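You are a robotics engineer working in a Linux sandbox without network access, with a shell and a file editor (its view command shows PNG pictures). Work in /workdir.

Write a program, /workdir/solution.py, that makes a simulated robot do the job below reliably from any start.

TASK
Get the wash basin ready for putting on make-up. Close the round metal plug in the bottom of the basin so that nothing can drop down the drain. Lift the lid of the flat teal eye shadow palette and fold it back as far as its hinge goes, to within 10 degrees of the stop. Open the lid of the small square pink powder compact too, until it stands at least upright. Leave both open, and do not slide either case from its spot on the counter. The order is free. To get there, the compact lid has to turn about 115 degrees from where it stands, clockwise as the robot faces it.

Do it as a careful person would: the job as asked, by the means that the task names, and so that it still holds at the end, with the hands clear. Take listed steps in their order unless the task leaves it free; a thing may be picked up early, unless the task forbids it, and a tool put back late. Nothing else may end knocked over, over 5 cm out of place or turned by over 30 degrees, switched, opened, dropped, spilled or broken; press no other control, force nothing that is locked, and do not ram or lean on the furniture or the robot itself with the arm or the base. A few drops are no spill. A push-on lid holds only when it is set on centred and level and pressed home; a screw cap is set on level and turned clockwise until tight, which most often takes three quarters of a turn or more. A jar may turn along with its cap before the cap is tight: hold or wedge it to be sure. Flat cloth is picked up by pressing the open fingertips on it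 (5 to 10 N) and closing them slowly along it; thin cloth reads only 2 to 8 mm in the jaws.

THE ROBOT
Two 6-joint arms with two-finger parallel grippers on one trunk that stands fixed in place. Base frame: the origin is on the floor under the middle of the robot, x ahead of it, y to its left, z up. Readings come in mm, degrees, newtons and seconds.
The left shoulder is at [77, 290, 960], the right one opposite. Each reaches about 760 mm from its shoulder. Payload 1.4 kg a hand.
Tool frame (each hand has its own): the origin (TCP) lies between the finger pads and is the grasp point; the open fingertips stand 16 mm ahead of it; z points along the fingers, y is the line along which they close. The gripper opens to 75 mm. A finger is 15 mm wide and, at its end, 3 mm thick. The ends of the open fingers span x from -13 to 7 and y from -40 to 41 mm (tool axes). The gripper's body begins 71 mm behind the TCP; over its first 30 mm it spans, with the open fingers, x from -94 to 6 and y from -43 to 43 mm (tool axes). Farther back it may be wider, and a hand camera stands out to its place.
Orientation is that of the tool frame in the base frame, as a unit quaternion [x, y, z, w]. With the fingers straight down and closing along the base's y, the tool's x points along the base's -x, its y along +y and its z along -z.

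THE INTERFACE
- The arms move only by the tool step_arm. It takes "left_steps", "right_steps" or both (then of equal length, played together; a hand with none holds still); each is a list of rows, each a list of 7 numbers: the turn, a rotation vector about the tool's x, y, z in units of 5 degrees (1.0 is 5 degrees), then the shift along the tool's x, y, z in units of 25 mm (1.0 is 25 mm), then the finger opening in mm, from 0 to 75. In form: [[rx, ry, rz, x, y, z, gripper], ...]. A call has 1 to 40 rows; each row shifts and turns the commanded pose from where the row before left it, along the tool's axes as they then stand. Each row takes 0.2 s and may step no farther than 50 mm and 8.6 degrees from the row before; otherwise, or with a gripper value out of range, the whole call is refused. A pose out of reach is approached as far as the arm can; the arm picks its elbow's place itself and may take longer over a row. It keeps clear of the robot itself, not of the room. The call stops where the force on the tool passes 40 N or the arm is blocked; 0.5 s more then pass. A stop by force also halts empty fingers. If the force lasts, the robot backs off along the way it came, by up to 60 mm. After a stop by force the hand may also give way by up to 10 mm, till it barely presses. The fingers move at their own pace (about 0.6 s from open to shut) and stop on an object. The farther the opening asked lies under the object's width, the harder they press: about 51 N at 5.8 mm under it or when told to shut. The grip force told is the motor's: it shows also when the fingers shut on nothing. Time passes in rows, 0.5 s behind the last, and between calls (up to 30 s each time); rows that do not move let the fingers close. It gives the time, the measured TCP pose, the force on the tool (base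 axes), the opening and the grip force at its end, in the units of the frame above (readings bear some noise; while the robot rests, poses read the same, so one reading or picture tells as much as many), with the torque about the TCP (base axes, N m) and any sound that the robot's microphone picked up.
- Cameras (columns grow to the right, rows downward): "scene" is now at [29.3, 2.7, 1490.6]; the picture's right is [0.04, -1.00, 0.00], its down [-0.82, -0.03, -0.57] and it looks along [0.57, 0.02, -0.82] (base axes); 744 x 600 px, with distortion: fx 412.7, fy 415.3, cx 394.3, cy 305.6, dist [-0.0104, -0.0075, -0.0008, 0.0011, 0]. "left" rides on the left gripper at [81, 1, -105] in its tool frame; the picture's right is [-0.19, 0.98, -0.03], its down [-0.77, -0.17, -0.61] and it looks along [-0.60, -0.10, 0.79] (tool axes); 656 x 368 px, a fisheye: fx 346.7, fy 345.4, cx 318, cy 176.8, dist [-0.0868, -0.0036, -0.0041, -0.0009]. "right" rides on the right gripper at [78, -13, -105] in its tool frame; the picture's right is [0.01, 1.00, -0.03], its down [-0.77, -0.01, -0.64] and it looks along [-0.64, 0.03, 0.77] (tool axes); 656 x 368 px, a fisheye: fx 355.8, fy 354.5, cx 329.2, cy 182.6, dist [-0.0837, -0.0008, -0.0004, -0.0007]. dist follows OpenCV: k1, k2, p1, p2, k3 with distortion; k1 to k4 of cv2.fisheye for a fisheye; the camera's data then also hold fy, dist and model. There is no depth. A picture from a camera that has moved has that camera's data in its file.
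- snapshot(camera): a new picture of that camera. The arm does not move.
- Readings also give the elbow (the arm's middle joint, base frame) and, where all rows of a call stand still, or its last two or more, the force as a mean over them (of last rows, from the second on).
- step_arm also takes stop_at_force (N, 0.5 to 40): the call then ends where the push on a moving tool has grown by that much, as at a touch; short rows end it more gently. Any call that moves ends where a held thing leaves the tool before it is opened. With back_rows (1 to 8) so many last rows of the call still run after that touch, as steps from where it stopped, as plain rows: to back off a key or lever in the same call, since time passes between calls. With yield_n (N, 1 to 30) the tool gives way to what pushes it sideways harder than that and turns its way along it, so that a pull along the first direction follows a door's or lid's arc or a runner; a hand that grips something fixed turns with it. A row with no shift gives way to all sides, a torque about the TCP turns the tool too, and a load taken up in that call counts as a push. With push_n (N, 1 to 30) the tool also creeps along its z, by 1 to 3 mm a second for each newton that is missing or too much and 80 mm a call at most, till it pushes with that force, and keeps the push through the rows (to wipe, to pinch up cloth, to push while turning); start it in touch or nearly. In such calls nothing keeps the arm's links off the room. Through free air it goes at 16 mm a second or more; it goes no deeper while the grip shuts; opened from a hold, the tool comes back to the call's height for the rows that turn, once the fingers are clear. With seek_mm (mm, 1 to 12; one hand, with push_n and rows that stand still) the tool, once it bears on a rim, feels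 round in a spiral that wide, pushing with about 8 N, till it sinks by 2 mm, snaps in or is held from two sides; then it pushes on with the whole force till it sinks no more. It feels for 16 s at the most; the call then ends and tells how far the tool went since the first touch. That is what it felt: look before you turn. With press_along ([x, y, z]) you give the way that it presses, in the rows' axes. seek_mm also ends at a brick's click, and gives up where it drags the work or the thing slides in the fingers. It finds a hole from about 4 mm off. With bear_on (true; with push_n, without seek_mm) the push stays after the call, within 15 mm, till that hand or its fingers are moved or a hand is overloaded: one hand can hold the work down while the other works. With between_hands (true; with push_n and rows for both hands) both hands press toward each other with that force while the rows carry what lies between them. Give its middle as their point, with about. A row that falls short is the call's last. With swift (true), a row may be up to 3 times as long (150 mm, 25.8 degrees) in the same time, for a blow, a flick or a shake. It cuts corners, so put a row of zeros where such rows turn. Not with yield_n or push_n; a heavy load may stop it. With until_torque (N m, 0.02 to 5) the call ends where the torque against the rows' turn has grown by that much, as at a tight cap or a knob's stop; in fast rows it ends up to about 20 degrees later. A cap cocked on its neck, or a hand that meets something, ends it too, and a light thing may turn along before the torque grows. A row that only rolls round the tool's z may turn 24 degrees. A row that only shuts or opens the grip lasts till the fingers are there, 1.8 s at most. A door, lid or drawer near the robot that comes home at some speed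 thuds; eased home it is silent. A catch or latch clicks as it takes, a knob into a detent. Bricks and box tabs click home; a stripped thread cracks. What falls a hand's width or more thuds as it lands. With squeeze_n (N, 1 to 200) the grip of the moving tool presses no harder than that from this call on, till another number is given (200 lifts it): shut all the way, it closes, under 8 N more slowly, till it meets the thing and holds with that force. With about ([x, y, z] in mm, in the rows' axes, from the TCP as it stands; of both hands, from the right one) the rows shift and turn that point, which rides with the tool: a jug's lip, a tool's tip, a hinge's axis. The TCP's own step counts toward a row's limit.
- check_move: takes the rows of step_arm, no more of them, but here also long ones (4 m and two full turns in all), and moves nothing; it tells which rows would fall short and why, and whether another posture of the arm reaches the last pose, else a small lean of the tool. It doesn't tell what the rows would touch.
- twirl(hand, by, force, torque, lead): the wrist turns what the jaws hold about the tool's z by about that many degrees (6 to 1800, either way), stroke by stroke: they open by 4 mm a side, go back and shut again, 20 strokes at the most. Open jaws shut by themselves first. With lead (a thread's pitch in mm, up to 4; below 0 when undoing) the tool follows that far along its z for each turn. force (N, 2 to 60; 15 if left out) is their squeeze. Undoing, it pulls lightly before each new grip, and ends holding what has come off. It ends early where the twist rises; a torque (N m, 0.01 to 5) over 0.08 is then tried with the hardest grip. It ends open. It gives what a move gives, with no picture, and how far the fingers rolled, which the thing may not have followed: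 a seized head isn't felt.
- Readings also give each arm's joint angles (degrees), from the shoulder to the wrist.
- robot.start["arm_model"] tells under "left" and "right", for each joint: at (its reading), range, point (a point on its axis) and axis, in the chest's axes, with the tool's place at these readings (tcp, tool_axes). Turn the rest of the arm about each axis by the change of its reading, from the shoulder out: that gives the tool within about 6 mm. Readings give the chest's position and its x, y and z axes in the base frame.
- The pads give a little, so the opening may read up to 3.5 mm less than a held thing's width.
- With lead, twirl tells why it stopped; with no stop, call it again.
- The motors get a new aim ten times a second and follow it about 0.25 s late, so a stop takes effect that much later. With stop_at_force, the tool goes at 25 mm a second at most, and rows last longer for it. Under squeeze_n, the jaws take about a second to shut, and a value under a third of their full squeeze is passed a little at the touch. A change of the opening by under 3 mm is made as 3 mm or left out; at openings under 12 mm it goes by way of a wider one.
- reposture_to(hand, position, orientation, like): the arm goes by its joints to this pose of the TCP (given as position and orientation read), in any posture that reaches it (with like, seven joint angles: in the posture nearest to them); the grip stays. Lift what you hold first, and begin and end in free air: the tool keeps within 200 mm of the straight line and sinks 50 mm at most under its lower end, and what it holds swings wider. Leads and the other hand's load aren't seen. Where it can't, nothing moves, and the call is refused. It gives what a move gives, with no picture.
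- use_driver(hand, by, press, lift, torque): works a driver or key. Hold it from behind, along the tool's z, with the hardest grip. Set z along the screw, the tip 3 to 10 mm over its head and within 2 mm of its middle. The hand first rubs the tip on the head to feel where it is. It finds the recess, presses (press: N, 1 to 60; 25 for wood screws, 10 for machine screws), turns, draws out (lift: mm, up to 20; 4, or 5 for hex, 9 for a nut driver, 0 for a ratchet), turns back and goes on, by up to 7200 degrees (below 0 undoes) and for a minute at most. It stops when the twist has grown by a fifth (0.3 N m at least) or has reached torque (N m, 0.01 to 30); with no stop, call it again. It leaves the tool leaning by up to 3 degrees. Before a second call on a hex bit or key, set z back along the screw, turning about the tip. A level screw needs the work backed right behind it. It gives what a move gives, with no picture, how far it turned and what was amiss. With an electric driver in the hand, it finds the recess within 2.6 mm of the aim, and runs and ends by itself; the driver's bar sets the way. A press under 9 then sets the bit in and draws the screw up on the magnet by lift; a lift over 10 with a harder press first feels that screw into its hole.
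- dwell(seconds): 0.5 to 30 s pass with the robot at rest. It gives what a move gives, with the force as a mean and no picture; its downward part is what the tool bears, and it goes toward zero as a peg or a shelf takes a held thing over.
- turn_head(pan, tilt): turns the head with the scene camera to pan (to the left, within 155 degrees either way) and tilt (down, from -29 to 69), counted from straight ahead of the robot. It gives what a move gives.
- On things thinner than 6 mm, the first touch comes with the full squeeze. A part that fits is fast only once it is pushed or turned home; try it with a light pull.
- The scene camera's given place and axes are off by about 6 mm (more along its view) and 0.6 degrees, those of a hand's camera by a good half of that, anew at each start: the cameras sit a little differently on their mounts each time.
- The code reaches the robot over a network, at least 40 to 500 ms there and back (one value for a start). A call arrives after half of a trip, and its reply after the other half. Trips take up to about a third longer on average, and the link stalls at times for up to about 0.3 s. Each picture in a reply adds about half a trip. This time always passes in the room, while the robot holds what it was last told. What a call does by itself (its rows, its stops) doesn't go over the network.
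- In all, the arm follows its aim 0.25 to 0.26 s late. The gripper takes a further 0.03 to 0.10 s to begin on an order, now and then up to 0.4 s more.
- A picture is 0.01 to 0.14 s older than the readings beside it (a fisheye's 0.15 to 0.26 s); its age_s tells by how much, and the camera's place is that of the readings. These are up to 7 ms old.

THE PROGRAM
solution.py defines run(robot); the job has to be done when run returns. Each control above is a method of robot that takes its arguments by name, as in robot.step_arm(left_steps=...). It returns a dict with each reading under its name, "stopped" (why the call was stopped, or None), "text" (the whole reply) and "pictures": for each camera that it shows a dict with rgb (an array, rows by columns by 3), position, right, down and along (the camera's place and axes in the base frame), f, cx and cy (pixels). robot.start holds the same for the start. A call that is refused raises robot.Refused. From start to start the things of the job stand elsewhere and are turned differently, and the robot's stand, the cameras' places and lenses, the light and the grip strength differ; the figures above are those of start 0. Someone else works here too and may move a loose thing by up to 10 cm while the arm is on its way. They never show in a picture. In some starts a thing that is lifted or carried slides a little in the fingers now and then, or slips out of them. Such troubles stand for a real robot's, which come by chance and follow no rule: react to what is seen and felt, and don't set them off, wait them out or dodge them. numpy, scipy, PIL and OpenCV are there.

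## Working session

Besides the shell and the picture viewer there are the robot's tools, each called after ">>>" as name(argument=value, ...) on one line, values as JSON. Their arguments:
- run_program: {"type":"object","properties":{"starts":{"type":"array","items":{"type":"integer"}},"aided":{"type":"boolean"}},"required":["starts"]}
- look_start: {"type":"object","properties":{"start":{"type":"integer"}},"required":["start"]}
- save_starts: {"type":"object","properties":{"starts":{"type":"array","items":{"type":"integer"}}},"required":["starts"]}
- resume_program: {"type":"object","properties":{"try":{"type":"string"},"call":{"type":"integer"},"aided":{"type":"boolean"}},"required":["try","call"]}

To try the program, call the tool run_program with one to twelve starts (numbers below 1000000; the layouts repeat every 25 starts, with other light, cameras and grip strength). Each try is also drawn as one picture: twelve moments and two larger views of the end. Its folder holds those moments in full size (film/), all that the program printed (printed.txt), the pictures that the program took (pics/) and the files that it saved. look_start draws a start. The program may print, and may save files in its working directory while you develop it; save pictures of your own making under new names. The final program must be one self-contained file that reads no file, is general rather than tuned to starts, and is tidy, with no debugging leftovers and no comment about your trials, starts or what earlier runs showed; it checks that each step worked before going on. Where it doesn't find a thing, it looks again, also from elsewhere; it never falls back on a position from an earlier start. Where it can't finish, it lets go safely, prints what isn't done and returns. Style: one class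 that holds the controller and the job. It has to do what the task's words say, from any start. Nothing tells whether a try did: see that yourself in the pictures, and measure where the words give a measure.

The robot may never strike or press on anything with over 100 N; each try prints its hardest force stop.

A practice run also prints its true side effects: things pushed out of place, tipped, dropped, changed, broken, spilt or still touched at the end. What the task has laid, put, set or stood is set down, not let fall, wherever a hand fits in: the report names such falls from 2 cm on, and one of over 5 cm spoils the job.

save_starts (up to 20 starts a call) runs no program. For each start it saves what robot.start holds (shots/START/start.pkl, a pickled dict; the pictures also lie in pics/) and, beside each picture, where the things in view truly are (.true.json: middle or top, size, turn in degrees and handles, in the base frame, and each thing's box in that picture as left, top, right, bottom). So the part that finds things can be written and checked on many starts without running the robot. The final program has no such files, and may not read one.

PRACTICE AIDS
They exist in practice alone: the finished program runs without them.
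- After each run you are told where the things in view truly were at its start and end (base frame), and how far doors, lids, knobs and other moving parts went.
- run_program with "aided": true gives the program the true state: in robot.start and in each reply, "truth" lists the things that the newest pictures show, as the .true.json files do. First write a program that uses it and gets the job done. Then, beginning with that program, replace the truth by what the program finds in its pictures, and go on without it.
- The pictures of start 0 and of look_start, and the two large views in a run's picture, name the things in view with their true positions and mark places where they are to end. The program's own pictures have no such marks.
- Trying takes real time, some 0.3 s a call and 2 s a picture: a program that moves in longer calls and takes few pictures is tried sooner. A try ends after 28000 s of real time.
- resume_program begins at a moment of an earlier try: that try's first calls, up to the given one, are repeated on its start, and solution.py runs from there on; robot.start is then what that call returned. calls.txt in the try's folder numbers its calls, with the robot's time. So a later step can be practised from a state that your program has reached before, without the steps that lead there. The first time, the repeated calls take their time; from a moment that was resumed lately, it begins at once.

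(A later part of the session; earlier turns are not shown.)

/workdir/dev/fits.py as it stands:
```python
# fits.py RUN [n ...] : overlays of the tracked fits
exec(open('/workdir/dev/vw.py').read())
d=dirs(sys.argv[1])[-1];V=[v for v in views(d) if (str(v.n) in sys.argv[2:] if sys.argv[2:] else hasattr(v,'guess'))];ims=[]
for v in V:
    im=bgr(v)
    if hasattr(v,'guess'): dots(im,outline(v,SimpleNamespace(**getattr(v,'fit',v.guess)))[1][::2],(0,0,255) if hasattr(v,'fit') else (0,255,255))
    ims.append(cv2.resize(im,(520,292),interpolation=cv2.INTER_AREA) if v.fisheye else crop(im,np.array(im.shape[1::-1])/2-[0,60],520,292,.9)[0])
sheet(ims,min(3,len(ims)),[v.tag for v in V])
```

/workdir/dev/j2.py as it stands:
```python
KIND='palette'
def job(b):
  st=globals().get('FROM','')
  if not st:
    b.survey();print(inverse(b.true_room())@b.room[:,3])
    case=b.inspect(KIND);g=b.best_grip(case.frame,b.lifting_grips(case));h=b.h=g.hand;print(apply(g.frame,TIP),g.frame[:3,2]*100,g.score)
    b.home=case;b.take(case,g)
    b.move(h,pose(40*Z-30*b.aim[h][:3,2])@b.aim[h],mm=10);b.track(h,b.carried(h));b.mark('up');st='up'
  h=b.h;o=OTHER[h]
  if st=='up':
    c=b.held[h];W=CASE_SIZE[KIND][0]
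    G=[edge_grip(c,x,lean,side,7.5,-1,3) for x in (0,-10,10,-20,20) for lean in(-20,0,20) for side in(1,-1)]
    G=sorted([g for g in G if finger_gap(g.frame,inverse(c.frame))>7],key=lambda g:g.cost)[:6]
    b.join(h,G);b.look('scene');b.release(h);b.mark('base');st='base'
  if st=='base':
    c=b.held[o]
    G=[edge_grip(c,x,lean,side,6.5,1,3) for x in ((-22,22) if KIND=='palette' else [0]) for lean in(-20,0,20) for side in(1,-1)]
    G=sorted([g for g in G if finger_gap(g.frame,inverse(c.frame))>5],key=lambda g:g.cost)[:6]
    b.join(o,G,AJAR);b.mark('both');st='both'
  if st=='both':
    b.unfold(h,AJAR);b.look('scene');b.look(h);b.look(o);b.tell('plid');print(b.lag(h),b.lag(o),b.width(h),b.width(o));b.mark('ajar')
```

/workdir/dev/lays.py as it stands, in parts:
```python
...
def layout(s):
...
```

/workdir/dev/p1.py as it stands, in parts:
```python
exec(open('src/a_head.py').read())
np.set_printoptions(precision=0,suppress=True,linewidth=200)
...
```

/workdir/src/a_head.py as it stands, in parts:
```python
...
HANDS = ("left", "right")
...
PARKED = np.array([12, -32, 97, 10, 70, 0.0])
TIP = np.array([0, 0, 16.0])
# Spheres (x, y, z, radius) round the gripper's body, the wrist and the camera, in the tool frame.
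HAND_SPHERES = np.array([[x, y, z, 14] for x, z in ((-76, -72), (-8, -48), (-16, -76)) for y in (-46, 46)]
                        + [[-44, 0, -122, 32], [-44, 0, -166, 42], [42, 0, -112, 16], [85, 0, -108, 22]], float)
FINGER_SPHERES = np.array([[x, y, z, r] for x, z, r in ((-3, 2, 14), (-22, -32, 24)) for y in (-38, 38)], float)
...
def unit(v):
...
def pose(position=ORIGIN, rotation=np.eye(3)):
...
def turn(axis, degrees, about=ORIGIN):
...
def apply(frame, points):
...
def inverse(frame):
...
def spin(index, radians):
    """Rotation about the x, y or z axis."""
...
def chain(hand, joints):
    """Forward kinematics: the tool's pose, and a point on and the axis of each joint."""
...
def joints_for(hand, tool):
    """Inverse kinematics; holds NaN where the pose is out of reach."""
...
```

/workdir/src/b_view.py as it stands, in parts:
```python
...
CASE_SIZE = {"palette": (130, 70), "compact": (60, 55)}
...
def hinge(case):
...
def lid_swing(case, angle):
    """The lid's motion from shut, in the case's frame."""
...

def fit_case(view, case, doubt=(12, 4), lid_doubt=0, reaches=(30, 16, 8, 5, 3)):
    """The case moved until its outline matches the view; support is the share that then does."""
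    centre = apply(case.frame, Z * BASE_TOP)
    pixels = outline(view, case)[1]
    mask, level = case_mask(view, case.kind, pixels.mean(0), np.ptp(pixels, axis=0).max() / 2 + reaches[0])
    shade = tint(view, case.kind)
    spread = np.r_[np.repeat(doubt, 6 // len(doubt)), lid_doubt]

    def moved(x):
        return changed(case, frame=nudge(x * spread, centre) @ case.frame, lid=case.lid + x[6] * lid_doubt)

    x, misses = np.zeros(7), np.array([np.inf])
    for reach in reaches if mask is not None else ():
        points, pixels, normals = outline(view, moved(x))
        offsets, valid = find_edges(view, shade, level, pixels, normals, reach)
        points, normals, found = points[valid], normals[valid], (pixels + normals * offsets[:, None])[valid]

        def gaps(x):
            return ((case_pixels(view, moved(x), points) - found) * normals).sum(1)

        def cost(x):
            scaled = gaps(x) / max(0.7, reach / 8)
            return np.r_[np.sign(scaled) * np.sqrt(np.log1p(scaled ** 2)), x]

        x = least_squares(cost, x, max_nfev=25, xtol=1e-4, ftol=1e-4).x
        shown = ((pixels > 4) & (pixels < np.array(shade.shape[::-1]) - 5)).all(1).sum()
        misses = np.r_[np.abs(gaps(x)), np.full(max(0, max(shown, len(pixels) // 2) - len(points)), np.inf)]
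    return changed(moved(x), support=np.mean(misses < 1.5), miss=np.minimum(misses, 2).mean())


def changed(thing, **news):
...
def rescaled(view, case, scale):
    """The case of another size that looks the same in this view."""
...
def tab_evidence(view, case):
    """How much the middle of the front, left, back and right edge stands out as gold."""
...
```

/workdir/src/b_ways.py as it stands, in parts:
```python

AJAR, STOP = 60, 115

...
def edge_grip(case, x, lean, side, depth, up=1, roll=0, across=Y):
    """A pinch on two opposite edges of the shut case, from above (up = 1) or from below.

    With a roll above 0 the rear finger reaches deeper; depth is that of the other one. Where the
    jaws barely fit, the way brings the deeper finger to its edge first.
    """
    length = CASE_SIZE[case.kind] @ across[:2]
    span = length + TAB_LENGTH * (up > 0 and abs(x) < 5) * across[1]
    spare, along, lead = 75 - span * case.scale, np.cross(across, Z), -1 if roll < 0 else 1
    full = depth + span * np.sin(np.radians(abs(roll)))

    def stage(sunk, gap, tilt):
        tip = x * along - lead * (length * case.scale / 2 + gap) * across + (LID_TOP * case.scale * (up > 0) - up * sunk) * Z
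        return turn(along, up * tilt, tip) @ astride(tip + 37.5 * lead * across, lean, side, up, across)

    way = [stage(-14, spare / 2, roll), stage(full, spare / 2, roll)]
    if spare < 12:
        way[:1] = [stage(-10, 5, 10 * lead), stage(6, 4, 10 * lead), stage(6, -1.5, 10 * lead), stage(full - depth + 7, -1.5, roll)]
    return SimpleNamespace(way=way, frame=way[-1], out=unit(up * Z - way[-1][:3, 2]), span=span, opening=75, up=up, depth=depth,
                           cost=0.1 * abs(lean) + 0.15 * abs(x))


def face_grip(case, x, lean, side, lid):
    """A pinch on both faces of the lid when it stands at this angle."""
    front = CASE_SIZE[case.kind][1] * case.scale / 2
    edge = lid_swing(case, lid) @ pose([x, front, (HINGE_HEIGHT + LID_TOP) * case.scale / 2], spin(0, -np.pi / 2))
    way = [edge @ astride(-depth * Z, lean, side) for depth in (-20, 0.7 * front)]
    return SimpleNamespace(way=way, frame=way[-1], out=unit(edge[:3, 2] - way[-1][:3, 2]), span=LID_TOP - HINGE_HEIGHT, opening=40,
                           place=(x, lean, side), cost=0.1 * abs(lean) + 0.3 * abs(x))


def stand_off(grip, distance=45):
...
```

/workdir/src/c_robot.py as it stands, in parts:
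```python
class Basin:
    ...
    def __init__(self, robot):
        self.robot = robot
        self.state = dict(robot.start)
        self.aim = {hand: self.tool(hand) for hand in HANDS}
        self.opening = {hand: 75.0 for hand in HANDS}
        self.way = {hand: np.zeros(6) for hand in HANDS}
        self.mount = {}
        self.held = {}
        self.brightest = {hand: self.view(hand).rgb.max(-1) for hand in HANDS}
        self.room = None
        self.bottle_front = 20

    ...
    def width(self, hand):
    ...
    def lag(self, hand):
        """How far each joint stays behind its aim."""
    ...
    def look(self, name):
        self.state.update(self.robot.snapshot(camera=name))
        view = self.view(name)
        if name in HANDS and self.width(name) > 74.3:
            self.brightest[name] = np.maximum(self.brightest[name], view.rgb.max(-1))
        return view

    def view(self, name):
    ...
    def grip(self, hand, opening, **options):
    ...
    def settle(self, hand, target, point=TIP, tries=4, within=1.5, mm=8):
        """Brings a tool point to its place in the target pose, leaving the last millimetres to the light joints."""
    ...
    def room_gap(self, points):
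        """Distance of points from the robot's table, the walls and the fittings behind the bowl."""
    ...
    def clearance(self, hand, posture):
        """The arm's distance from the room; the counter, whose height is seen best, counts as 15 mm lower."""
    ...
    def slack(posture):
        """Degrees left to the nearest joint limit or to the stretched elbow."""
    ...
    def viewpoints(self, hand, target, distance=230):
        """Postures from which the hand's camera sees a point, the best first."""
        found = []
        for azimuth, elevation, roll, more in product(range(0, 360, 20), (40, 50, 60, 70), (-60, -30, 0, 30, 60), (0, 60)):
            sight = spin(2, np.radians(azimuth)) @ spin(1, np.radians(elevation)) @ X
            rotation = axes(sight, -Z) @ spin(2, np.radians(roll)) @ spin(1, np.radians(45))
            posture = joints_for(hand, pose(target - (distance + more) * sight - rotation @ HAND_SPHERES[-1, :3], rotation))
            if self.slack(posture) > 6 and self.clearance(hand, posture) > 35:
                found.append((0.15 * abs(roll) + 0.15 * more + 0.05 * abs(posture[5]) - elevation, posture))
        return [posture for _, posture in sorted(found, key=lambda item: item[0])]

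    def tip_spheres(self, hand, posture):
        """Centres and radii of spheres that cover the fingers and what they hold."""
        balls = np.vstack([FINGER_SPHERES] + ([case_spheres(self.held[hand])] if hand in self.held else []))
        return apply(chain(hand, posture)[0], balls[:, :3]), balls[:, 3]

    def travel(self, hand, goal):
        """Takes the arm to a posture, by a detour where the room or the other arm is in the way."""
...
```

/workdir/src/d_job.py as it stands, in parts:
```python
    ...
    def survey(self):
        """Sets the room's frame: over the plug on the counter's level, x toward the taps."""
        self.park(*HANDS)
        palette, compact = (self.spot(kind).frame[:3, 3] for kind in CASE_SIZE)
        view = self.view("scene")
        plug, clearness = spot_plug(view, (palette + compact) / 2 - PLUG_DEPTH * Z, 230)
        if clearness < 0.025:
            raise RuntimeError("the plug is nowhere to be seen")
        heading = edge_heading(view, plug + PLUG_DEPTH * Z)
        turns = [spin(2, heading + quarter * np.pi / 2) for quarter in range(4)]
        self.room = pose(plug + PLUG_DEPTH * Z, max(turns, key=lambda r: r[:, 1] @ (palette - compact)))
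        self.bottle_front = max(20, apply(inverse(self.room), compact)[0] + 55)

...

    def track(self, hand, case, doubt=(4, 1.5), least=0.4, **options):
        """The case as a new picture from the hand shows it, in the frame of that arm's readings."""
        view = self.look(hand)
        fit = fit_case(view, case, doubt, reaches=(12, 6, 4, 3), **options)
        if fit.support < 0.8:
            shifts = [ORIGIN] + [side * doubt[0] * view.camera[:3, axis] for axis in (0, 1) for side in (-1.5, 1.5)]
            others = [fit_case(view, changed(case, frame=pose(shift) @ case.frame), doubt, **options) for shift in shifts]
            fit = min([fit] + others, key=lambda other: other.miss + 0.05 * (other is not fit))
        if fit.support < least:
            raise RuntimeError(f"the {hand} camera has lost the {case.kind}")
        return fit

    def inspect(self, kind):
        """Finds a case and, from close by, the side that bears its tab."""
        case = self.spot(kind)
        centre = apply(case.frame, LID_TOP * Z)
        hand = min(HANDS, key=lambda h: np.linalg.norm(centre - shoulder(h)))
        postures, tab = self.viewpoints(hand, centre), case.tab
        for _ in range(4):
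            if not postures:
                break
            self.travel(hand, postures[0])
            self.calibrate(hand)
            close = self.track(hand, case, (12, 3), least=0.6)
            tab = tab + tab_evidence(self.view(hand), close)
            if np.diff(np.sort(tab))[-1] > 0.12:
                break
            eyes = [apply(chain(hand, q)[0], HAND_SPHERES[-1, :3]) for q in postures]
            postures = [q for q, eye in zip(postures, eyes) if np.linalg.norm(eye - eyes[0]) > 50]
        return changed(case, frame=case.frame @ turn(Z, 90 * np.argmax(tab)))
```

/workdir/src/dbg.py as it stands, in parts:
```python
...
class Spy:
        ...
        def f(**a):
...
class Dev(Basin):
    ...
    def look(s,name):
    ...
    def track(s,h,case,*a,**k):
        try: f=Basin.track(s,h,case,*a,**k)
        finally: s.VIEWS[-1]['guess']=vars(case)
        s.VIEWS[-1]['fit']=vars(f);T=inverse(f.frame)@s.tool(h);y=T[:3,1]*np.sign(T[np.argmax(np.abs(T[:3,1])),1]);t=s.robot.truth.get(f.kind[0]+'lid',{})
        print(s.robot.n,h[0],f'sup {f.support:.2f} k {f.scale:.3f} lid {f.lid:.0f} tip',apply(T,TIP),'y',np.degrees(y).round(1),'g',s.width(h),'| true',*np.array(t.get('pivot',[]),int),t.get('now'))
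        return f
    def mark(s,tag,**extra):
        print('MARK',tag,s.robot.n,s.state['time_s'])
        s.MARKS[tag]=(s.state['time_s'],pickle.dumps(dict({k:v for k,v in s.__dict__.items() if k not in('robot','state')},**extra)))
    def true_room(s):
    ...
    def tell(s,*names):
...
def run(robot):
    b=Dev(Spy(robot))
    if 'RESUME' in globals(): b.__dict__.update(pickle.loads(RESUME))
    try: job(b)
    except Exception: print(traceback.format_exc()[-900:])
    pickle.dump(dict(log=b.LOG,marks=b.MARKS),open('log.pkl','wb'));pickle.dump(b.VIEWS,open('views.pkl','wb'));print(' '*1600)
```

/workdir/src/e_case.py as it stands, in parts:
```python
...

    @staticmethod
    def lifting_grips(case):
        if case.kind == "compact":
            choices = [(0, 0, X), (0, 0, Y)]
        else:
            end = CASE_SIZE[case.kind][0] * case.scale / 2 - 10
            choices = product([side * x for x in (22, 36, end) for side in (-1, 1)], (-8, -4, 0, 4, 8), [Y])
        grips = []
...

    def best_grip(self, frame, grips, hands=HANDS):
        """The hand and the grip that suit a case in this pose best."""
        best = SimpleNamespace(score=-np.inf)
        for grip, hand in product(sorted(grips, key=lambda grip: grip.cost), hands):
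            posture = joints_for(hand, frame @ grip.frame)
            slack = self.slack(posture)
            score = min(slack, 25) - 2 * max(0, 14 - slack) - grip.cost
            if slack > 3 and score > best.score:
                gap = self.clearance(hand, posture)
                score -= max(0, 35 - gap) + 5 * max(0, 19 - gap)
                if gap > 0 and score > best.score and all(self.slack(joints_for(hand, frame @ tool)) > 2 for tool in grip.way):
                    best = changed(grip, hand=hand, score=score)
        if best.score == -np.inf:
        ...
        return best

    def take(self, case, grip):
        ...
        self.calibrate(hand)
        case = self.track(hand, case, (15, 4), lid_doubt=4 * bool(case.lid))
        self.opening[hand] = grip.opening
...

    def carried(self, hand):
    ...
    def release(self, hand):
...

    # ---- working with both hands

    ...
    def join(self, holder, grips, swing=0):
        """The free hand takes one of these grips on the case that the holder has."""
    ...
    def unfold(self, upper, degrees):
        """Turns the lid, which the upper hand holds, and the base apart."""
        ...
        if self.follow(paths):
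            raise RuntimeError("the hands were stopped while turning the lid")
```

>>> run_program(starts=[8], aided=true)

```text
start 8: the program ran to its end; ended at 45 s after 28 calls; force stops 0; side effects: palette is still touched; palette/lid is still touched; picture: runs/056_start8/film.png
truly, at the start (base frame, mm): basin stopper middle [593.0, -1.0, 706.0], slid to 14.0 (shut 0.0, open 14.0); compact lid middle [683.0, 240.0, 819.0], turned to -0.0 degrees (shut 0.0, open 115.0); compact lid middle [432.0, -170.0, 819.0], turned to -0.0 degrees (shut 0.0, open 115.0); powder compact middle [432.0, -170.0, 809.0], turned -41.0 degrees; soap pump middle [557.0, -199.0, 977.0], slid to -0.0 (shut 0.0, open 12.0); soap bottle middle [553.0, -205.0, 880.0], turned -156.0 degrees; tip-out tray middle [460.0, 156.0, 670.0], turned to -0.0 degrees (shut 0.0, open 40.0); bath soap box middle [589.0, -280.0, 1060.0], turned -129.0 degrees; small rubber duck middle [623.0, -221.0, 1063.0], turned -159.0 degrees; eye shadow palette middle [682.0, 240.0, 810.0], turned 26.0 degrees; toothbrush middle [669.0, -212.0, 1135.0], turned -39.0 degrees
truly, at the end (base frame, mm): basin stopper middle [593.0, -1.0, 706.0], slid to 14.0 (shut 0.0, open 14.0); compact lid middle [685.0, 238.0, 819.0], turned to 0.0 degrees (shut 0.0, open 115.0); compact lid middle [432.0, -170.0, 819.0], turned to -0.0 degrees (shut 0.0, open 115.0); eye shadow palette middle [685.0, 238.0, 810.0], turned 28.0 degrees; tip-out tray middle [460.0, 156.0, 670.0], turned to -0.0 degrees (shut 0.0, open 40.0); hot basin tap middle [730.0, -76.0, 852.0], turned to 0.0 degrees (shut 0.0, open 120.0); drain lift rod middle [709.0, -129.0, 875.0], slid to -0.0 (shut 0.0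, open 20.0); toothbrush middle [669.0, -212.0, 1135.0], turned -39.0 degrees; bath soap box middle [589.0, -280.0, 1060.0], turned -129.0 degrees; cold basin tap middle [661.0, -162.0, 852.0], turned to 0.0 degrees (shut 0.0, open 120.0); small rubber duck middle [623.0, -221.0, 1063.0], turned -159.0 degrees; fan switch middle [629.0, 393.0, 1199.0], turned to -0.0 degrees (shut 0.0, open 50.0); soap pump middle [557.0, -199.0, 977.0], slid to -0.0 (shut 0.0, open 12.0); soap bottle middle [553.0, -205.0, 880.0], turned -156.0 degrees; right mirror door middle [548.0, -261.0, 1733.0], slid to 0.0 (shut 0.0, open 225.0); powder compact middle [432.0, -170.0, 809.0], turned -41.0 degrees
truly, parts that move: basin stopper slides from 0 (shut) to 14 (open) mm: 14 at the start, 14 to 14 on the way, 14 at the end; compact lid turns from 0 (shut) to 115 (open) degrees: -0 at the start, -0 to -0 on the way, -0 at the end; compact lid turns from 0 (shut) to 115 (open) degrees: -0 at the start, -0 to -0 on the way, -0 at the end; soap pump slides from 0 (shut) to 12 (open) mm: -0 at the start, -0 to -0 on the way, -0 at the end; tip-out tray turns from 0 (shut) to 40 (open) degrees: -0 at the start, -0 to -0 on the way, -0 at the end; bathroom light switch turns from 0 (shut) to 50 (open) degrees: 50 at the start, 50 to 50 on the way, 50 at the end; fan switch turns from 0 (shut) to 50 (open) degrees: -0 at the start, -0 to -0 on the way, -0 at the end; hot basin tap turns from 0 (shut) to 120 (open) degrees: 0 at the start, 0 to 0 on the way, 0 at the end
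ue 668 270 815 -0.0
19 l sup 0.83 k 0.945 lid 0 tip [35.2 -0.9 23.1] y [ 0.1 56.4 10.1] g 74.9 | true 668 270 815 -0.0
22 l sup 0.80 k 0.945 lid 0 tip [36.4  3.1 21.2] y [ 0.9 56.4 10. ] g 74.9 | true 669 269 815 -0.0
24 l sup 0.53 k 0.945 lid 0 tip [36.8  4.2 14. ] y [ 1.6 57.3 -0. ] g 74.9 | true 669 268 815 -0.0
27 l sup 0.50 k 0.945 lid 0 tip [35.6  0.9  3.3] y [ 0.1 57.3  0. ] g 74.9 | true 669 268 815 -0.0
Traceback (most recent call last):
  File "solution.py", line 909, in run
    try: job(b)
         ~~~^^^
  File "solution.py", line 918, in job
    b.home=case;b.take(case,g)
                ~~~~~~^^^^^^^^
  File "solution.py", line 812, in take
    case = rescaled(self.view(hand), case, width / grip.span)
                    ~~~~~~~~~^^^^^^
  File "solution.py", line 522, in view
    shot = self.state["pictures"][name]
           ~~~~~~~~~~~~~~~~~~~~~~^^^^^^
KeyError: 'left'
```

```bash
cd /workdir; dev/last
```

```text
[13.9 20.7 -3.   1. ]
7 l sup 0.70 k 0.945 lid 0 tip [-51.9 -56.1 138.1] y [ 47.9 -17.7  26.1] g 74.9 | true 668 270 815 -0.0
[36.   0.   4.5] [-64.3   0.  -76.6] 14.837326703422953
10 l sup 0.66 k 0.945 lid 0 tip [43.7  6.4 77.2] y [ 1.8 56.6  8.8] g 74.9 | true 668 270 815 -0.0
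12 l sup 1.00 k 0.945 lid 0 tip [26.7  0.9 59. ] y [-1.4 56.5  9.4] g 74.9 | true 668 270 815 -0.0
15 l sup 0.99 k 0.945 lid 0 tip [35.9 -3.8 38.3] y [-0.3 56.4 10.3] g 74.9 | true 668 270 815 -0.0
19 l sup 0.83 k 0.945 lid 0 tip [35.2 -0.9 23.1] y [ 0.1 56.4 10.1] g 74.9 | true 668 270 815 -0.0
22 l sup 0.80 k 0.945 lid 0 tip [36.4  3.1 21.2] y [ 0.9 56.4 10. ] g 74.9 | true 669 269 815 -0.0
24 l sup 0.53 k 0.945 lid 0 tip [36.8  4.2 14. ] y [ 1.6 57.3 -0. ] g 74.9 | true 669 268 815 -0.0
27 l sup 0.50 k 0.945 lid 0 tip [35.6  0.9  3.3] y [ 0.1 57.3  0. ] g 74.9 | true 669 268 815 -0.0
Traceback (most recent call last):
  File "solution.py", line 909, in run
    try: job(b)
         ~~~^^^
  File "solution.py", line 918, in job
    b.home=case;b.take(case,g)
                ~~~~~~^^^^^^^^
  File "solution.py", line 812, in take
    case = rescaled(self.view(hand), case, width / grip.span)
                    ~~~~~~~~~^^^^^^
  File "solution.py", line 522, in view
    shot = self.state["pictures"][name]
           ~~~~~~~~~~~~~~~~~~~~~~^^^^^^
KeyError: 'left'
runs/056_start8 28 44.5 s step_arm
```

```bash
cd /workdir; python dev/fits.py 056 10 19 27
```

```text
(no output)
```

View /workdir/dev/t.png

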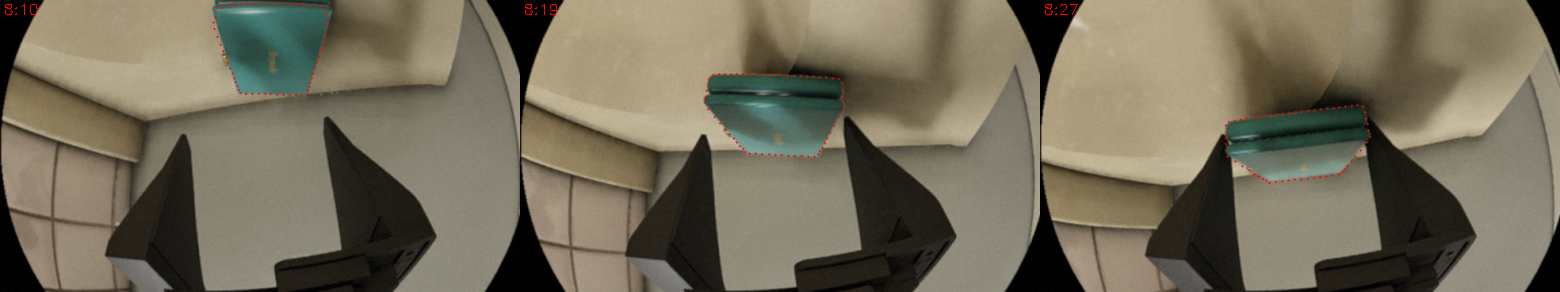

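```bash
cd /workdir; python - <<'E'
import re
def sub(p,*prs):
    s=open(p).read()
    for a,b in prs:
        assert a in s,(p,a);s=s.replace(a,b)
    open(p,'w').write(s)
open('dev/ed.py','w').write('''def sub(p,*prs):
    p='/workdir/'+p;s=open(p).read()
    for a,b in zip(prs[::2],prs[1::2]):
        assert a in s,(p,a);s=s.replace(a,b)
    open(p,'w').write(s)
def cut(p,a,b,new):
    p='/workdir/'+p;s=open(p).read();i=s.index(a);j=s.index(b,i+1) if b else len(s);open(p,'w').write(s[:i]+new+s[j:])
''')
exec(open('dev/ed.py').read())
sub('src/c_robot.py',"        view = self.view(name)\n        if name in HANDS","        view = self.seen = self.view(name)\n        if name in HANDS","        self.room = None\n","        self.seen = self.room = None\n")
sub('src/e_case.py',"rescaled(self.view(hand),","rescaled(self.seen,")
sub('src/d_job.py',"tab_evidence(self.view(hand),","tab_evidence(self.seen,",'view = self.view("scene")','view = self.seen')
sub('src/b_ways.py',"out=unit(up * Z - way[-1][:3, 2])","out=unit(up * Z + way[-1][:3, :3] @ unit(EYE - TIP))","out=unit(edge[:3, 2] - way[-1][:3, 2])","out=unit(edge[:3, 2] + way[-1][:3, :3] @ unit(EYE - TIP))")
sub('src/a_head.py',"TIP = np.array([0, 0, 16.0])\n","TIP, EYE = np.array([0, 0, 16.0]), np.array([85, 0, -108.0])\n","[85, 0, -108, 22]","[*EYE, 22]")
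sub('src/c_robot.py',"HAND_SPHERES[-1, :3]","EYE");sub('src/d_job.py',"HAND_SPHERES[-1, :3]","EYE")
sub('src/dbg.py',"print(' '*1600)","print(' '*1600+'.')","'| true',*np.array(t.get('pivot',[]),int),t.get('now'))","t.get('now'))","k {f.scale:.3f} lid {f.lid:.0f} tip","k{f.scale:.3f} L{f.lid:.0f}","np.degrees(y).round(1),'g',","np.degrees(y).round().astype(int),")
sub('dev/last',"grep -v '^ *$'","grep -v '^[ .]*$'")
E
src/mk j2
```

```text
(no output)
```

>>> run_program(starts=[8], aided=true)

```text
start 8: the program ran to its end; ended at 147 s after 97 calls; force stops 0; side effects: palette tipped; palette was pushed out of place; palette is still touched; palette/lid is still touched; picture: runs/057_start8/film.png
truly, at the start (base frame, mm): basin stopper middle [593.0, -1.0, 706.0], slid to 14.0 (shut 0.0, open 14.0); compact lid middle [683.0, 240.0, 819.0], turned to -0.0 degrees (shut 0.0, open 115.0); compact lid middle [432.0, -170.0, 819.0], turned to -0.0 degrees (shut 0.0, open 115.0); powder compact middle [432.0, -170.0, 809.0], turned -41.0 degrees; soap pump middle [557.0, -199.0, 977.0], slid to -0.0 (shut 0.0, open 12.0); soap bottle middle [553.0, -205.0, 880.0], turned -156.0 degrees; tip-out tray middle [460.0, 156.0, 670.0], turned to -0.0 degrees (shut 0.0, open 40.0); bath soap box middle [589.0, -280.0, 1060.0], turned -129.0 degrees; small rubber duck middle [623.0, -221.0, 1063.0], turned -159.0 degrees; eye shadow palette middle [682.0, 240.0, 810.0], turned 26.0 degrees; toothbrush middle [669.0, -212.0, 1135.0], turned -39.0 degrees
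truly, at the end (base frame, mm): basin stopper middle [593.0, -1.0, 706.0], slid to 14.0 (shut 0.0, open 14.0); compact lid middle [371.0, -59.0, 1069.0], turned to 66.7 degrees (shut 0.0, open 115.0); compact lid middle [432.0, -170.0, 819.0], turned to -0.0 degrees (shut 0.0, open 115.0); eye shadow palette middle [369.0, -97.0, 1090.0], turned -88.0 degrees; soap pump middle [557.0, -199.0, 977.0], slid to -0.0 (shut 0.0, open 12.0); small rubber duck middle [623.0, -221.0, 1063.0], turned -159.0 degrees; bath soap box middle [589.0, -280.0, 1060.0], turned -129.0 degrees; powder compact middle [432.0, -170.0, 809.0], turned -41.0 degrees; soap bottle middle [553.0, -205.0, 880.0], turned -156.0 degrees; toothbrush middle [669.0, -212.0, 1135.0], turned -39.0 degrees; cold basin tap middle [661.0, -162.0, 852.0], turned to 0.0 degrees (shut 0.0, open 120.0); drain lift rod middle [709.0, -129.0, 875.0], slid to -0.0 (shut 0.0, open 20.0); hot basin tap middle [730.0, -76.0, 852.0], turned to 0.0 degrees (shut 0.0, open 120.0)
truly, parts that move: basin stopper slides from 0 (shut) to 14 (open) mm: 14 at the start, 14 to 14 on the way, 14 at the end; compact lid turns from 0 (shut) to 115 (open) degrees: -0 at the start, -0 to -0 on the way, -0 at the end; compact lid turns from 0 (shut) to 115 (open) degrees: -0 at the start, -0 to -0 on the way, -0 at the end; soap pump slides from 0 (shut) to 12 (open) mm: -0 at the start, -0 to -0 on the way, -0 at the end; tip-out tray turns from 0 (shut) to 40 (open) degrees: -0 at the start, -0 to -0 on the way, -0 at the end; bathroom light switch turns from 0 (shut) to 50 (open) degrees: 50 at the start, 50 to 50 on the way, 50 at the end; fan switch turns from 0 (shut) to 50 (open) degrees: -0 at the start, -0 to -0 on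 the way, -0 at the end; hot basin tap turns from 0 (shut) to 120 (open) degrees: 0 at the start, 0 to 0 on the way, 0 at the end
1  56 -10] 74.9 0.0
56 r sup 0.85 k0.941 L0 [2.5 4.4 8.1] y [ 0 57 -3] 74.9 0.0
60 r sup 0.83 k0.941 L0 [-6.5  1.6  9.8] y [-1 57 -3] 74.9 0.0
63 r sup 0.79 k0.941 L0 [-5.4  0.2 10. ] y [-1 57 -2] 65.5 0.0
MARK base 66 95.4
71 l sup 1.00 k0.941 L0 [36.3 -1.9 82.2] y [ 2 57  8] 74.9 -0.0
73 l sup 1.00 k0.941 L0 [16.7 -6.  52.3] y [-1 57  9] 74.9 -0.0
75 l sup 1.00 k0.941 L0 [22.5 -2.3 35.7] y [ 0 56 10] 74.9 -0.0
78 l sup 0.98 k0.941 L0 [21.7  0.6 19.5] y [ 0 56 10] 74.9 -0.0
82 l sup 1.00 k0.941 L0 [22.6  3.6 18.5] y [ 0 56 10] 74.9 -0.0
86 l sup 0.97 k0.941 L0 [21.9  4.7 11.8] y [-1 57  3] 74.9 -0.0
90 l sup 0.98 k0.941 L0 [21.8  0.9 13.1] y [ 0 57  3] 74.9 -0.0
93 l sup 0.99 k0.941 L0 [23.6  0.2 12.2] y [ 0 57  3] 64.8 0.0
MARK both 93 140.7
     true centre [371.0, -59.0, 1069.0] now 66.7 |
[ 0.5 -0.2 -0.4  0.5 -0.4 -0.2] [ 0.8 -0.5  0.9 -0.6  0.5 -0.3] 64.8 65.1
MARK ajar 97 145.7
                                                                                                                                                                                                                                                                                                                                                                                                                                                                                                                                                                                                                                                                                                                                                                                                                                                                                                                                                                                                                                                                                                                                                                                                                                                                                                                                                                                                                            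                                                                                                                                                                                                                                    .
```

```bash
cd /workdir; dev/last | tail -n +9
```

```text
26 l sup 0.53 k0.944 L0 [35.3  4.3 13.1] y [ 1 57  0] 74.9 -0.0
30 l sup 0.45 k0.944 L0 [37.9 -0.   3. ] y [ 0 57 -1] 74.9 -0.0
33 l sup 0.50 k0.941 L0 [37.1 -0.   3.4] y [ 1 57  0] 65.1 0.0
35 l sup 0.51 k0.941 L0 [37.1 -0.   3.1] y [ 1 57 -1] 65.1 0.0
MARK up 35 52.0
40 r sup 0.95 k0.941 L0 [-32.9   2.4 -61. ] y [ -1  56 -10] 74.9 0.0
42 r sup 0.96 k0.941 L0 [ -3.5  -2.7 -31.3] y [ 1 57 -9] 74.9 0.0
44 r sup 0.93 k0.941 L0 [  0.5   0.5 -16.2] y [ 0 57 -9] 74.9 0.0
48 r sup 0.89 k0.941 L0 [ 1.9  1.8 -0.4] y [  1  56 -10] 74.9 0.0
52 r sup 0.89 k0.941 L0 [ 1.4  3.4 -1.3] y [  1  56 -10] 74.9 0.0
56 r sup 0.85 k0.941 L0 [2.5 4.4 8.1] y [ 0 57 -3] 74.9 0.0
60 r sup 0.83 k0.941 L0 [-6.5  1.6  9.8] y [-1 57 -3] 74.9 0.0
63 r sup 0.79 k0.941 L0 [-5.4  0.2 10. ] y [-1 57 -2] 65.5 0.0
MARK base 66 95.4
71 l sup 1.00 k0.941 L0 [36.3 -1.9 82.2] y [ 2 57  8] 74.9 -0.0
73 l sup 1.00 k0.941 L0 [16.7 -6.  52.3] y [-1 57  9] 74.9 -0.0
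75 l sup 1.00 k0.941 L0 [22.5 -2.3 35.7] y [ 0 56 10] 74.9 -0.0
78 l sup 0.98 k0.941 L0 [21.7  0.6 19.5] y [ 0 56 10] 74.9 -0.0
82 l sup 1.00 k0.941 L0 [22.6  3.6 18.5] y [ 0 56 10] 74.9 -0.0
86 l sup 0.97 k0.941 L0 [21.9  4.7 11.8] y [-1 57  3] 74.9 -0.0
90 l sup 0.98 k0.941 L0 [21.8  0.9 13.1] y [ 0 57  3] 74.9 -0.0
93 l sup 0.99 k0.941 L0 [23.6  0.2 12.2] y [ 0 57  3] 64.8 0.0
MARK both 93 140.7
     true centre [371.0, -59.0, 1069.0] now 66.7 |
[ 0.5 -0.2 -0.4  0.5 -0.4 -0.2] [ 0.8 -0.5  0.9 -0.6  0.5 -0.3] 64.8 65.1
MARK ajar 97 145.7
runs/057_start8 97 146.5 s snapshot
```

```bash
cd /workdir; python dev/fits.py 057 95 96 97; sed -i "s/print(' '\*1600+'.')/print(' '*3000)/" src/dbg.py
```

```text
(no output)
```

View /workdir/dev/t.png

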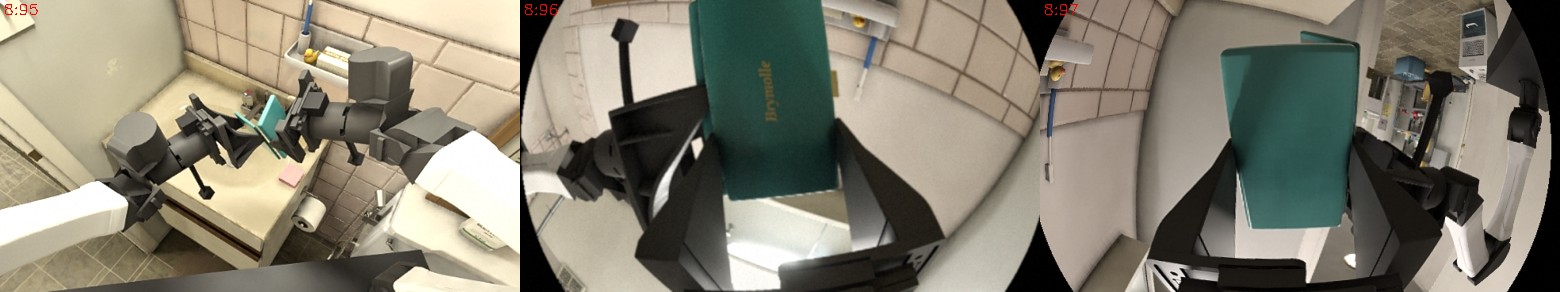

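```bash
cd /workdir; python - <<'E'
exec(open('dev/ed.py').read())
sub('src/e_case.py','''    def best_grip(''','''    @staticmethod
    def setting_grips(case):
        end = CASE_SIZE[case.kind][0] * case.scale / 2 - 12
        places = (0,) if case.kind == "compact" else (0, -end / 2, end / 2, -end, end)
        return [face_grip(case, x, lean, side, STOP + TIPPED) for x, lean, side in product(places, range(-70, 71, 5), (1, -1))]

    def best_grip(''',
"(15, 4), lid_doubt=4 * bool(case.lid))","(15, 4))",
'''    # ---- working with both''','''    def set_down(self, hand, home):
        """Stands the open case on its spot, hinge side first."""
        held = self.held[hand]
        tool = home @ turn(X, TIPPED, hinge(held) * Y) @ inverse(held.frame)
        self.travel(hand, joints_for(hand, pose(30 * Z + 30 * home[:3, :3] @ held.grip.out) @ tool))
        frame = inverse(self.tool(hand)) @ self.track(hand, self.carried(hand), least=0).frame
        tool = home @ turn(X, TIPPED, hinge(held) * Y) @ inverse(frame)
        self.settle(hand, pose(12 * Z) @ tool, frame[:3, 3])
        self.settle(hand, pose(-6 * Z) @ tool, frame[:3, 3], tries=1, mm=2)
        self.track(hand, self.carried(hand), least=0)
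        self.release(hand)

    # ---- working with both''',
'''            raise RuntimeError("the hands were stopped while turning the lid")
''','''            raise RuntimeError("the hands were stopped while turning the lid")
        top, swing = self.held[upper], lid_swing(self.held[upper], degrees)
        top.frame, top.grip = top.frame @ inverse(swing), changed(top.grip, out=swing[:3, :3] @ top.grip.out)
        for held in self.held.values():
            held.lid += degrees
''')
sub('src/d_job.py',"least=0.4, **options):","least=0.3):","(12, 6, 4, 3), **options)","(12, 6, 4, 3))","doubt, **options)","doubt)")
sub('src/b_view.py',"doubt=(12, 4), lid_doubt=0, reaches","doubt=(12, 4), reaches","    spread = np.r_[np.repeat(doubt","    lid_doubt = 2 * doubt[-1] * bool(case.lid)\n    spread = np.r_[np.repeat(doubt")
sub('src/b_ways.py',"AJAR, STOP = 60, 115","AJAR, STOP, TIPPED = 60, 115, 4")
sub('dev/j2.py',"    b.home=case;b.take","""    s=b.s=b.best_grip(case.frame,b.setting_grips(case),[h]);print(s.place,s.score);b.scene=case
    b.travel(h,joints_for(h,case.frame@stand_off(s,20)));b.home=b.track(h,case,(15,4));b.eye=changed(b.seen,rgb=None)
    b.take""",
"    b.unfold(h,AJAR);b.look('scene');b.look(h);b.look(o);b.tell('plid');print(b.lag(h),b.lag(o),b.width(h),b.width(o));b.mark('ajar')",
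"""    b.unfold(h,AJAR);c=b.carried(h);b.release(h);b.track(h,c,(6,4),0);b.held[o].lid=b.track(o,b.carried(o),(3,4),0).lid;b.mark('ajar');st='ajar'
  if st=='ajar':
    c=b.held[o];b.join(o,[face_grip(c,*b.s.place,c.lid)],STOP-c.lid);b.mark('face');st='face'
  if st=='face':
    b.unfold(h,STOP+2-b.held[h].lid);b.track(h,b.carried(h),least=0);print(b.lag(h),b.lag(o));b.release(o);b.travel(o,PARKED);b.mark('open');st='open'
  if st=='open':
    home=rescaled(b.eye,b.home,b.held[h].scale);b.set_down(h,home.frame);b.track(h,changed(home,lid=STOP),(6,3),0);b.travel(h,PARKED)
    f=b.track('scene',changed(rescaled(b.look('scene'),b.scene,home.scale),lid=STOP),(10,3),0);b.mark('down')""")
sub('src/dbg.py',"T=inverse(f.frame)@s.tool(h);","T=inverse(f.frame)@(s.tool(h) if h in HANDS else case.frame@pose(-TIP));","s.width(h),t.get","h in HANDS and s.width(h),t.get","not in('robot','state')","not in('robot','state','seen')")
E
src/mk j2
```

```text
(no output)
```

>>> run_program(starts=[8], aided=true)

```text
start 8: the program ran to its end; ended at 20 s after 9 calls; force stops 0; side effects: none; picture: runs/058_start8/film.png
truly, at the start (base frame, mm): basin stopper middle [593.0, -1.0, 706.0], slid to 14.0 (shut 0.0, open 14.0); compact lid middle [683.0, 240.0, 819.0], turned to -0.0 degrees (shut 0.0, open 115.0); compact lid middle [432.0, -170.0, 819.0], turned to -0.0 degrees (shut 0.0, open 115.0); powder compact middle [432.0, -170.0, 809.0], turned -41.0 degrees; soap pump middle [557.0, -199.0, 977.0], slid to -0.0 (shut 0.0, open 12.0); soap bottle middle [553.0, -205.0, 880.0], turned -156.0 degrees; tip-out tray middle [460.0, 156.0, 670.0], turned to -0.0 degrees (shut 0.0, open 40.0); bath soap box middle [589.0, -280.0, 1060.0], turned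 -129.0 degrees; small rubber duck middle [623.0, -221.0, 1063.0], turned -159.0 degrees; eye shadow palette middle [682.0, 240.0, 810.0], turned 26.0 degrees; toothbrush middle [669.0, -212.0, 1135.0], turned -39.0 degrees
truly, at the end (base frame, mm): basin stopper middle [593.0, -1.0, 706.0], slid to 14.0 (shut 0.0, open 14.0); compact lid middle [683.0, 240.0, 819.0], turned to -0.0 degrees (shut 0.0, open 115.0); compact lid middle [432.0, -170.0, 819.0], turned to -0.0 degrees (shut 0.0, open 115.0); eye shadow palette middle [682.0, 240.0, 810.0], turned 26.0 degrees; fan switch middle [629.0, 393.0, 1199.0], turned to -0.0 degrees (shut 0.0, open 50.0); bathroom light switch middle [588.0, 426.0, 1208.0], turned to 50.0 degrees (shut 0.0, open 50.0); tip-out tray middle [460.0, 156.0, 670.0], turned to -0.0 degrees (shut 0.0, open 40.0); toothbrush middle [669.0, -212.0, 1135.0], turned -39.0 degrees; bath soap box middle [589.0, -280.0, 1060.0], turned -129.0 degrees; small rubber duck middle [623.0, -221.0, 1063.0], turned -159.0 degrees; hot basin tap middle [730.0, -76.0, 852.0], turned to 0.0 degrees (shut 0.0, open 120.0); soap pump middle [557.0, -199.0, 977.0], slid to -0.0 (shut 0.0, open 12.0); right mirror door middle [548.0, -261.0, 1733.0], slid to 0.0 (shut 0.0, open 225.0)
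truly, parts that move: basin stopper slides from 0 (shut) to 14 (open) mm: 14 at the start, 14 to 14 on the way, 14 at the end; compact lid turns from 0 (shut) to 115 (open) degrees: -0 at the start, -0 to -0 on the way, -0 at the end; compact lid turns from 0 (shut) to 115 (open) degrees: -0 at the start, -0 to -0 on the way, -0 at the end; soap pump slides from 0 (shut) to 12 (open) mm: -0 at the start, -0 to -0 on the way, -0 at the end; tip-out tray turns from 0 (shut) to 40 (open) degrees: -0 at the start, -0 to -0 on the way, -0 at the end; bathroom light switch turns from 0 (shut) to 50 (open) degrees: 50 at the start, 50 to 50 on the way, 50 at the end; fan switch turns from 0 (shut) to 50 (open) degrees: -0 at the start, -0 to -0 on the way, -0 at the end; hot basin tap turns from 0 (shut) to 120 (open) degrees: 0 at the start, 0 to 0 on the way, 0 at the end
```

```bash
cd /workdir; dev/last | sed -n '3,5p;/MARK both/,$p'
```

```text
[36.   0.   4.5] [-64.3   0.  -76.6] 14.85557378023067
(0, -55, 1) 19.5
Traceback (most recent call last):
```

```bash
cd /workdir; dev/last | tail -2; python dev/fits.py 058 9
```

```text
RuntimeError: the left camera has lost the palette
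runs/058_start8 9 19.8 s snapshot
```

View /workdir/dev/t.png

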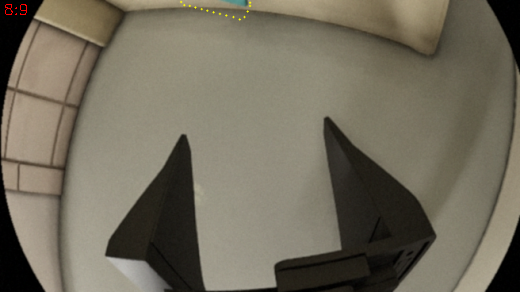

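```bash
cd /workdir; python - <<'E'
exec(open('dev/ed.py').read())
sub('src/c_robot.py','''    def tip_spheres(''','''    def sighting(self, hand, near, target, steep=30):
        """The posture nearest to a given one from which the hand's camera looks down on a point."""
        chance = np.random.default_rng(0)
        for posture in near + chance.normal(size=(20000, 6)) * np.linspace(5, 90, 20000)[:, None] * [0.3, 0.5, 0.7, 1, 0.8, 0.8]:
            if self.slack(posture) > 6:
                tool = chain(hand, posture)[0]
                sight = target - apply(tool, EYE)
                x, y, z = spin(1, np.radians(38)) @ tool[:3, :3].T @ sight
                if 150 < z < 290 and abs(x) < 0.2 * z and abs(y) < 0.4 * z and -unit(sight)[2] > np.sin(np.radians(steep)):
                    if self.clearance(hand, posture) > 30 and self.tip_clearance(hand, posture) > 35:
                        return posture
        raise RuntimeError(f"the {hand} camera finds no place to look from")

    def tip_clearance(self, hand, posture):
        centres, radii = self.tip_spheres(hand, posture)
        return (np.minimum(self.room_gap(centres), centres[:, 2] - self.room[2, 3]) - radii).min()

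    def tip_spheres(''')
sub('dev/j2.py',"joints_for(h,case.frame@stand_off(s,20))","b.sighting(h,joints_for(h,case.frame@s.frame),case.frame[:3,3])")
E
src/mk j2; cat > /tmp/p.py <<'E'
exec(open('dev/lays.py').read())
for s in range(25):
    b,cs=layout(s);o='%2d'%s;b.held={}
    for c in cs:
        try:
            g=b.best_grip(c.frame,b.setting_grips(c));q=joints_for(g.hand,c.frame@g.frame)
            o+=' | %s %d %d %d sc%d sl%d cl%d'%(g.hand[0],*g.place,g.score,b.slack(q),b.clearance(g.hand,q))
            o+=' d%d'%np.abs(b.sighting(g.hand,q,c.frame[:3,3])-q).max()
        except RuntimeError: o+=' | -'
    print(o)
E
python /tmp/p.py
```

```text
 0 | r -52 65 -1 sc-5 sl26 cl26 d59 | l 0 10 1 sc24 sl52 cl39 d7
 1 | l 0 -20 -1 sc23 sl30 cl37 d4 | r 0 10 -1 sc24 sl47 cl51 d15
 2 | l 0 65 -1 sc8 sl26 cl24 d50 | r 0 0 1 sc25 sl43 cl105 d15
 3 | - | -
 4 | l 0 10 -1 sc24 sl31 cl89 d15 | l 0 5 1 sc24 sl47 cl46 d7
 5 | - | l 0 -15 1 sc23 sl33 cl78 d8
 6 | l 0 0 -1 sc25 sl31 cl49 d2 | l 0 0 -1 sc25 sl45 cl73 d5
 7 | l 0 50 -1 sc20 sl29 cl55 d24 | l 0 20 1 sc23 sl35 cl38 d4
 8 | l 0 -55 1 sc19 sl68 cl40 d31 | l 0 -40 1 sc21 sl57 cl37 d15
 9 | l 0 -40 1 sc21 sl53 cl41 d13 | l 0 -25 1 sc22 sl32 cl77 d14
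10 | l -25 65 -1 sc0 sl31 cl24 d23 | r 0 70 -1 sc-23 sl23 cl15 d89
11 | l 0 0 -1 sc25 sl54 cl76 d15 | l 0 0 -1 sc25 sl61 cl73 d15
12 | l 0 -55 1 sc19 sl66 cl37 d31 | l 0 -50 1 sc20 sl41 cl48 d29
13 | l 0 15 -1 sc23 sl32 cl86 d12 | -
14 | l 0 50 -1 sc20 sl35 cl55 d31 | r 0 50 -1 sc18 sl28 cl33 d32
15 | l 0 40 -1 sc21 sl35 cl78 d11 | l 0 0 1 sc25 sl48 cl70 d7
16 | l 0 45 -1 sc20 sl25 cl70 d21 | l 0 0 1 sc25 sl40 cl67 d7
17 | l 0 25 -1 sc22 sl29 cl71 d14 | r 0 70 -1 sc17 sl39 cl34 d41
18 | l 0 30 -1 sc-9 sl8 cl31 d30 | l 0 -55 1 sc16 sl28 cl32 d27
19 | l 0 15 -1 sc23 sl30 cl86 d12 | l 0 5 1 sc24 sl31 cl38 d4
20 | l 0 40 -1 sc21 sl40 cl80 d17 | r 0 -30 -1 sc-29 sl26 cl13 d10
21 | l 0 0 1 sc25 sl39 cl48 d6 | l 0 5 1 sc24 sl44 cl44 d8
22 | l 0 5 -1 sc24 sl26 cl74 d15 | r 0 30 -1 sc22 sl38 cl37 d15
23 | - | r 0 -70 1 sc-76 sl28 cl5 d29
24 | l 0 35 -1 sc21 sl26 cl44 d19 | l 0 0 1 sc25 sl57 cl58 d7
```

>>> run_program(starts=[8], aided=true)

```text
start 8: the program ran to its end; ended at 179 s after 114 calls; force stops 0; side effects: palette tipped; palette was pushed out of place; palette is still touched; palette/lid is still touched; picture: runs/059_start8/film.png
truly, at the start (base frame, mm): basin stopper middle [593.0, -1.0, 706.0], slid to 14.0 (shut 0.0, open 14.0); compact lid middle [683.0, 240.0, 819.0], turned to -0.0 degrees (shut 0.0, open 115.0); compact lid middle [432.0, -170.0, 819.0], turned to -0.0 degrees (shut 0.0, open 115.0); powder compact middle [432.0, -170.0, 809.0], turned -41.0 degrees; soap pump middle [557.0, -199.0, 977.0], slid to -0.0 (shut 0.0, open 12.0); soap bottle middle [553.0, -205.0, 880.0], turned -156.0 degrees; tip-out tray middle [460.0, 156.0, 670.0], turned to -0.0 degrees (shut 0.0, open 40.0); bath soap box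 middle [589.0, -280.0, 1060.0], turned -129.0 degrees; small rubber duck middle [623.0, -221.0, 1063.0], turned -159.0 degrees; eye shadow palette middle [682.0, 240.0, 810.0], turned 26.0 degrees; toothbrush middle [669.0, -212.0, 1135.0], turned -39.0 degrees
truly, at the end (base frame, mm): basin stopper middle [593.0, -1.0, 706.0], slid to 14.0 (shut 0.0, open 14.0); compact lid middle [371.0, 108.0, 1053.0], turned to 63.5 degrees (shut 0.0, open 115.0); compact lid middle [432.0, -170.0, 819.0], turned to -0.0 degrees (shut 0.0, open 115.0); eye shadow palette middle [381.0, 77.0, 1079.0], turned -11.0 degrees; soap pump middle [557.0, -199.0, 977.0], slid to -0.0 (shut 0.0, open 12.0); powder compact middle [432.0, -170.0, 809.0], turned -41.0 degrees; small rubber duck middle [623.0, -221.0, 1063.0], turned -159.0 degrees; soap bottle middle [553.0, -205.0, 880.0], turned -156.0 degrees; bathroom light switch middle [588.0, 426.0, 1208.0], turned to 50.0 degrees (shut 0.0, open 50.0); toothbrush middle [669.0, -212.0, 1135.0], turned -39.0 degrees; fan switch middle [629.0, 393.0, 1199.0], turned to -0.0 degrees (shut 0.0, open 50.0); bath soap box middle [589.0, -280.0, 1060.0], turned -129.0 degrees; tip-out tray middle [460.0, 156.0, 670.0], turned to -0.0 degrees (shut 0.0, open 40.0); cold basin tap middle [661.0, -162.0, 852.0], turned to 0.0 degrees (shut 0.0, open 120.0); hot basin tap middle [730.0, -76.0, 852.0], turned to 0.0 degrees (shut 0.0, open 120.0)
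truly, parts that move: basin stopper slides from 0 (shut) to 14 (open) mm: 14 at the start, 14 to 14 on the way, 14 at the end; compact lid turns from 0 (shut) to 115 (open) degrees: -0 at the start, -0 to -0 on the way, -0 at the end; compact lid turns from 0 (shut) to 115 (open) degrees: -0 at the start, -0 to -0 on the way, -0 at the end; soap pump slides from 0 (shut) to 12 (open) mm: -0 at the start, -0 to -0 on the way, -0 at the end; tip-out tray turns from 0 (shut) to 40 (open) degrees: -0 at the start, -0 to -0 on the way, -0 at the end; bathroom light switch turns from 0 (shut) to 50 (open) degrees: 50 at the start, 50 to 50 on the way, 50 at the end; fan switch turns from 0 (shut) to 50 (open) degrees: -0 at the start, -0 to -0 on the way, -0 at the end; hot basin tap turns from 0 (shut) to 120 (open) degrees: 0 at the start, 0 to 0 on the way, 0 at the end
```

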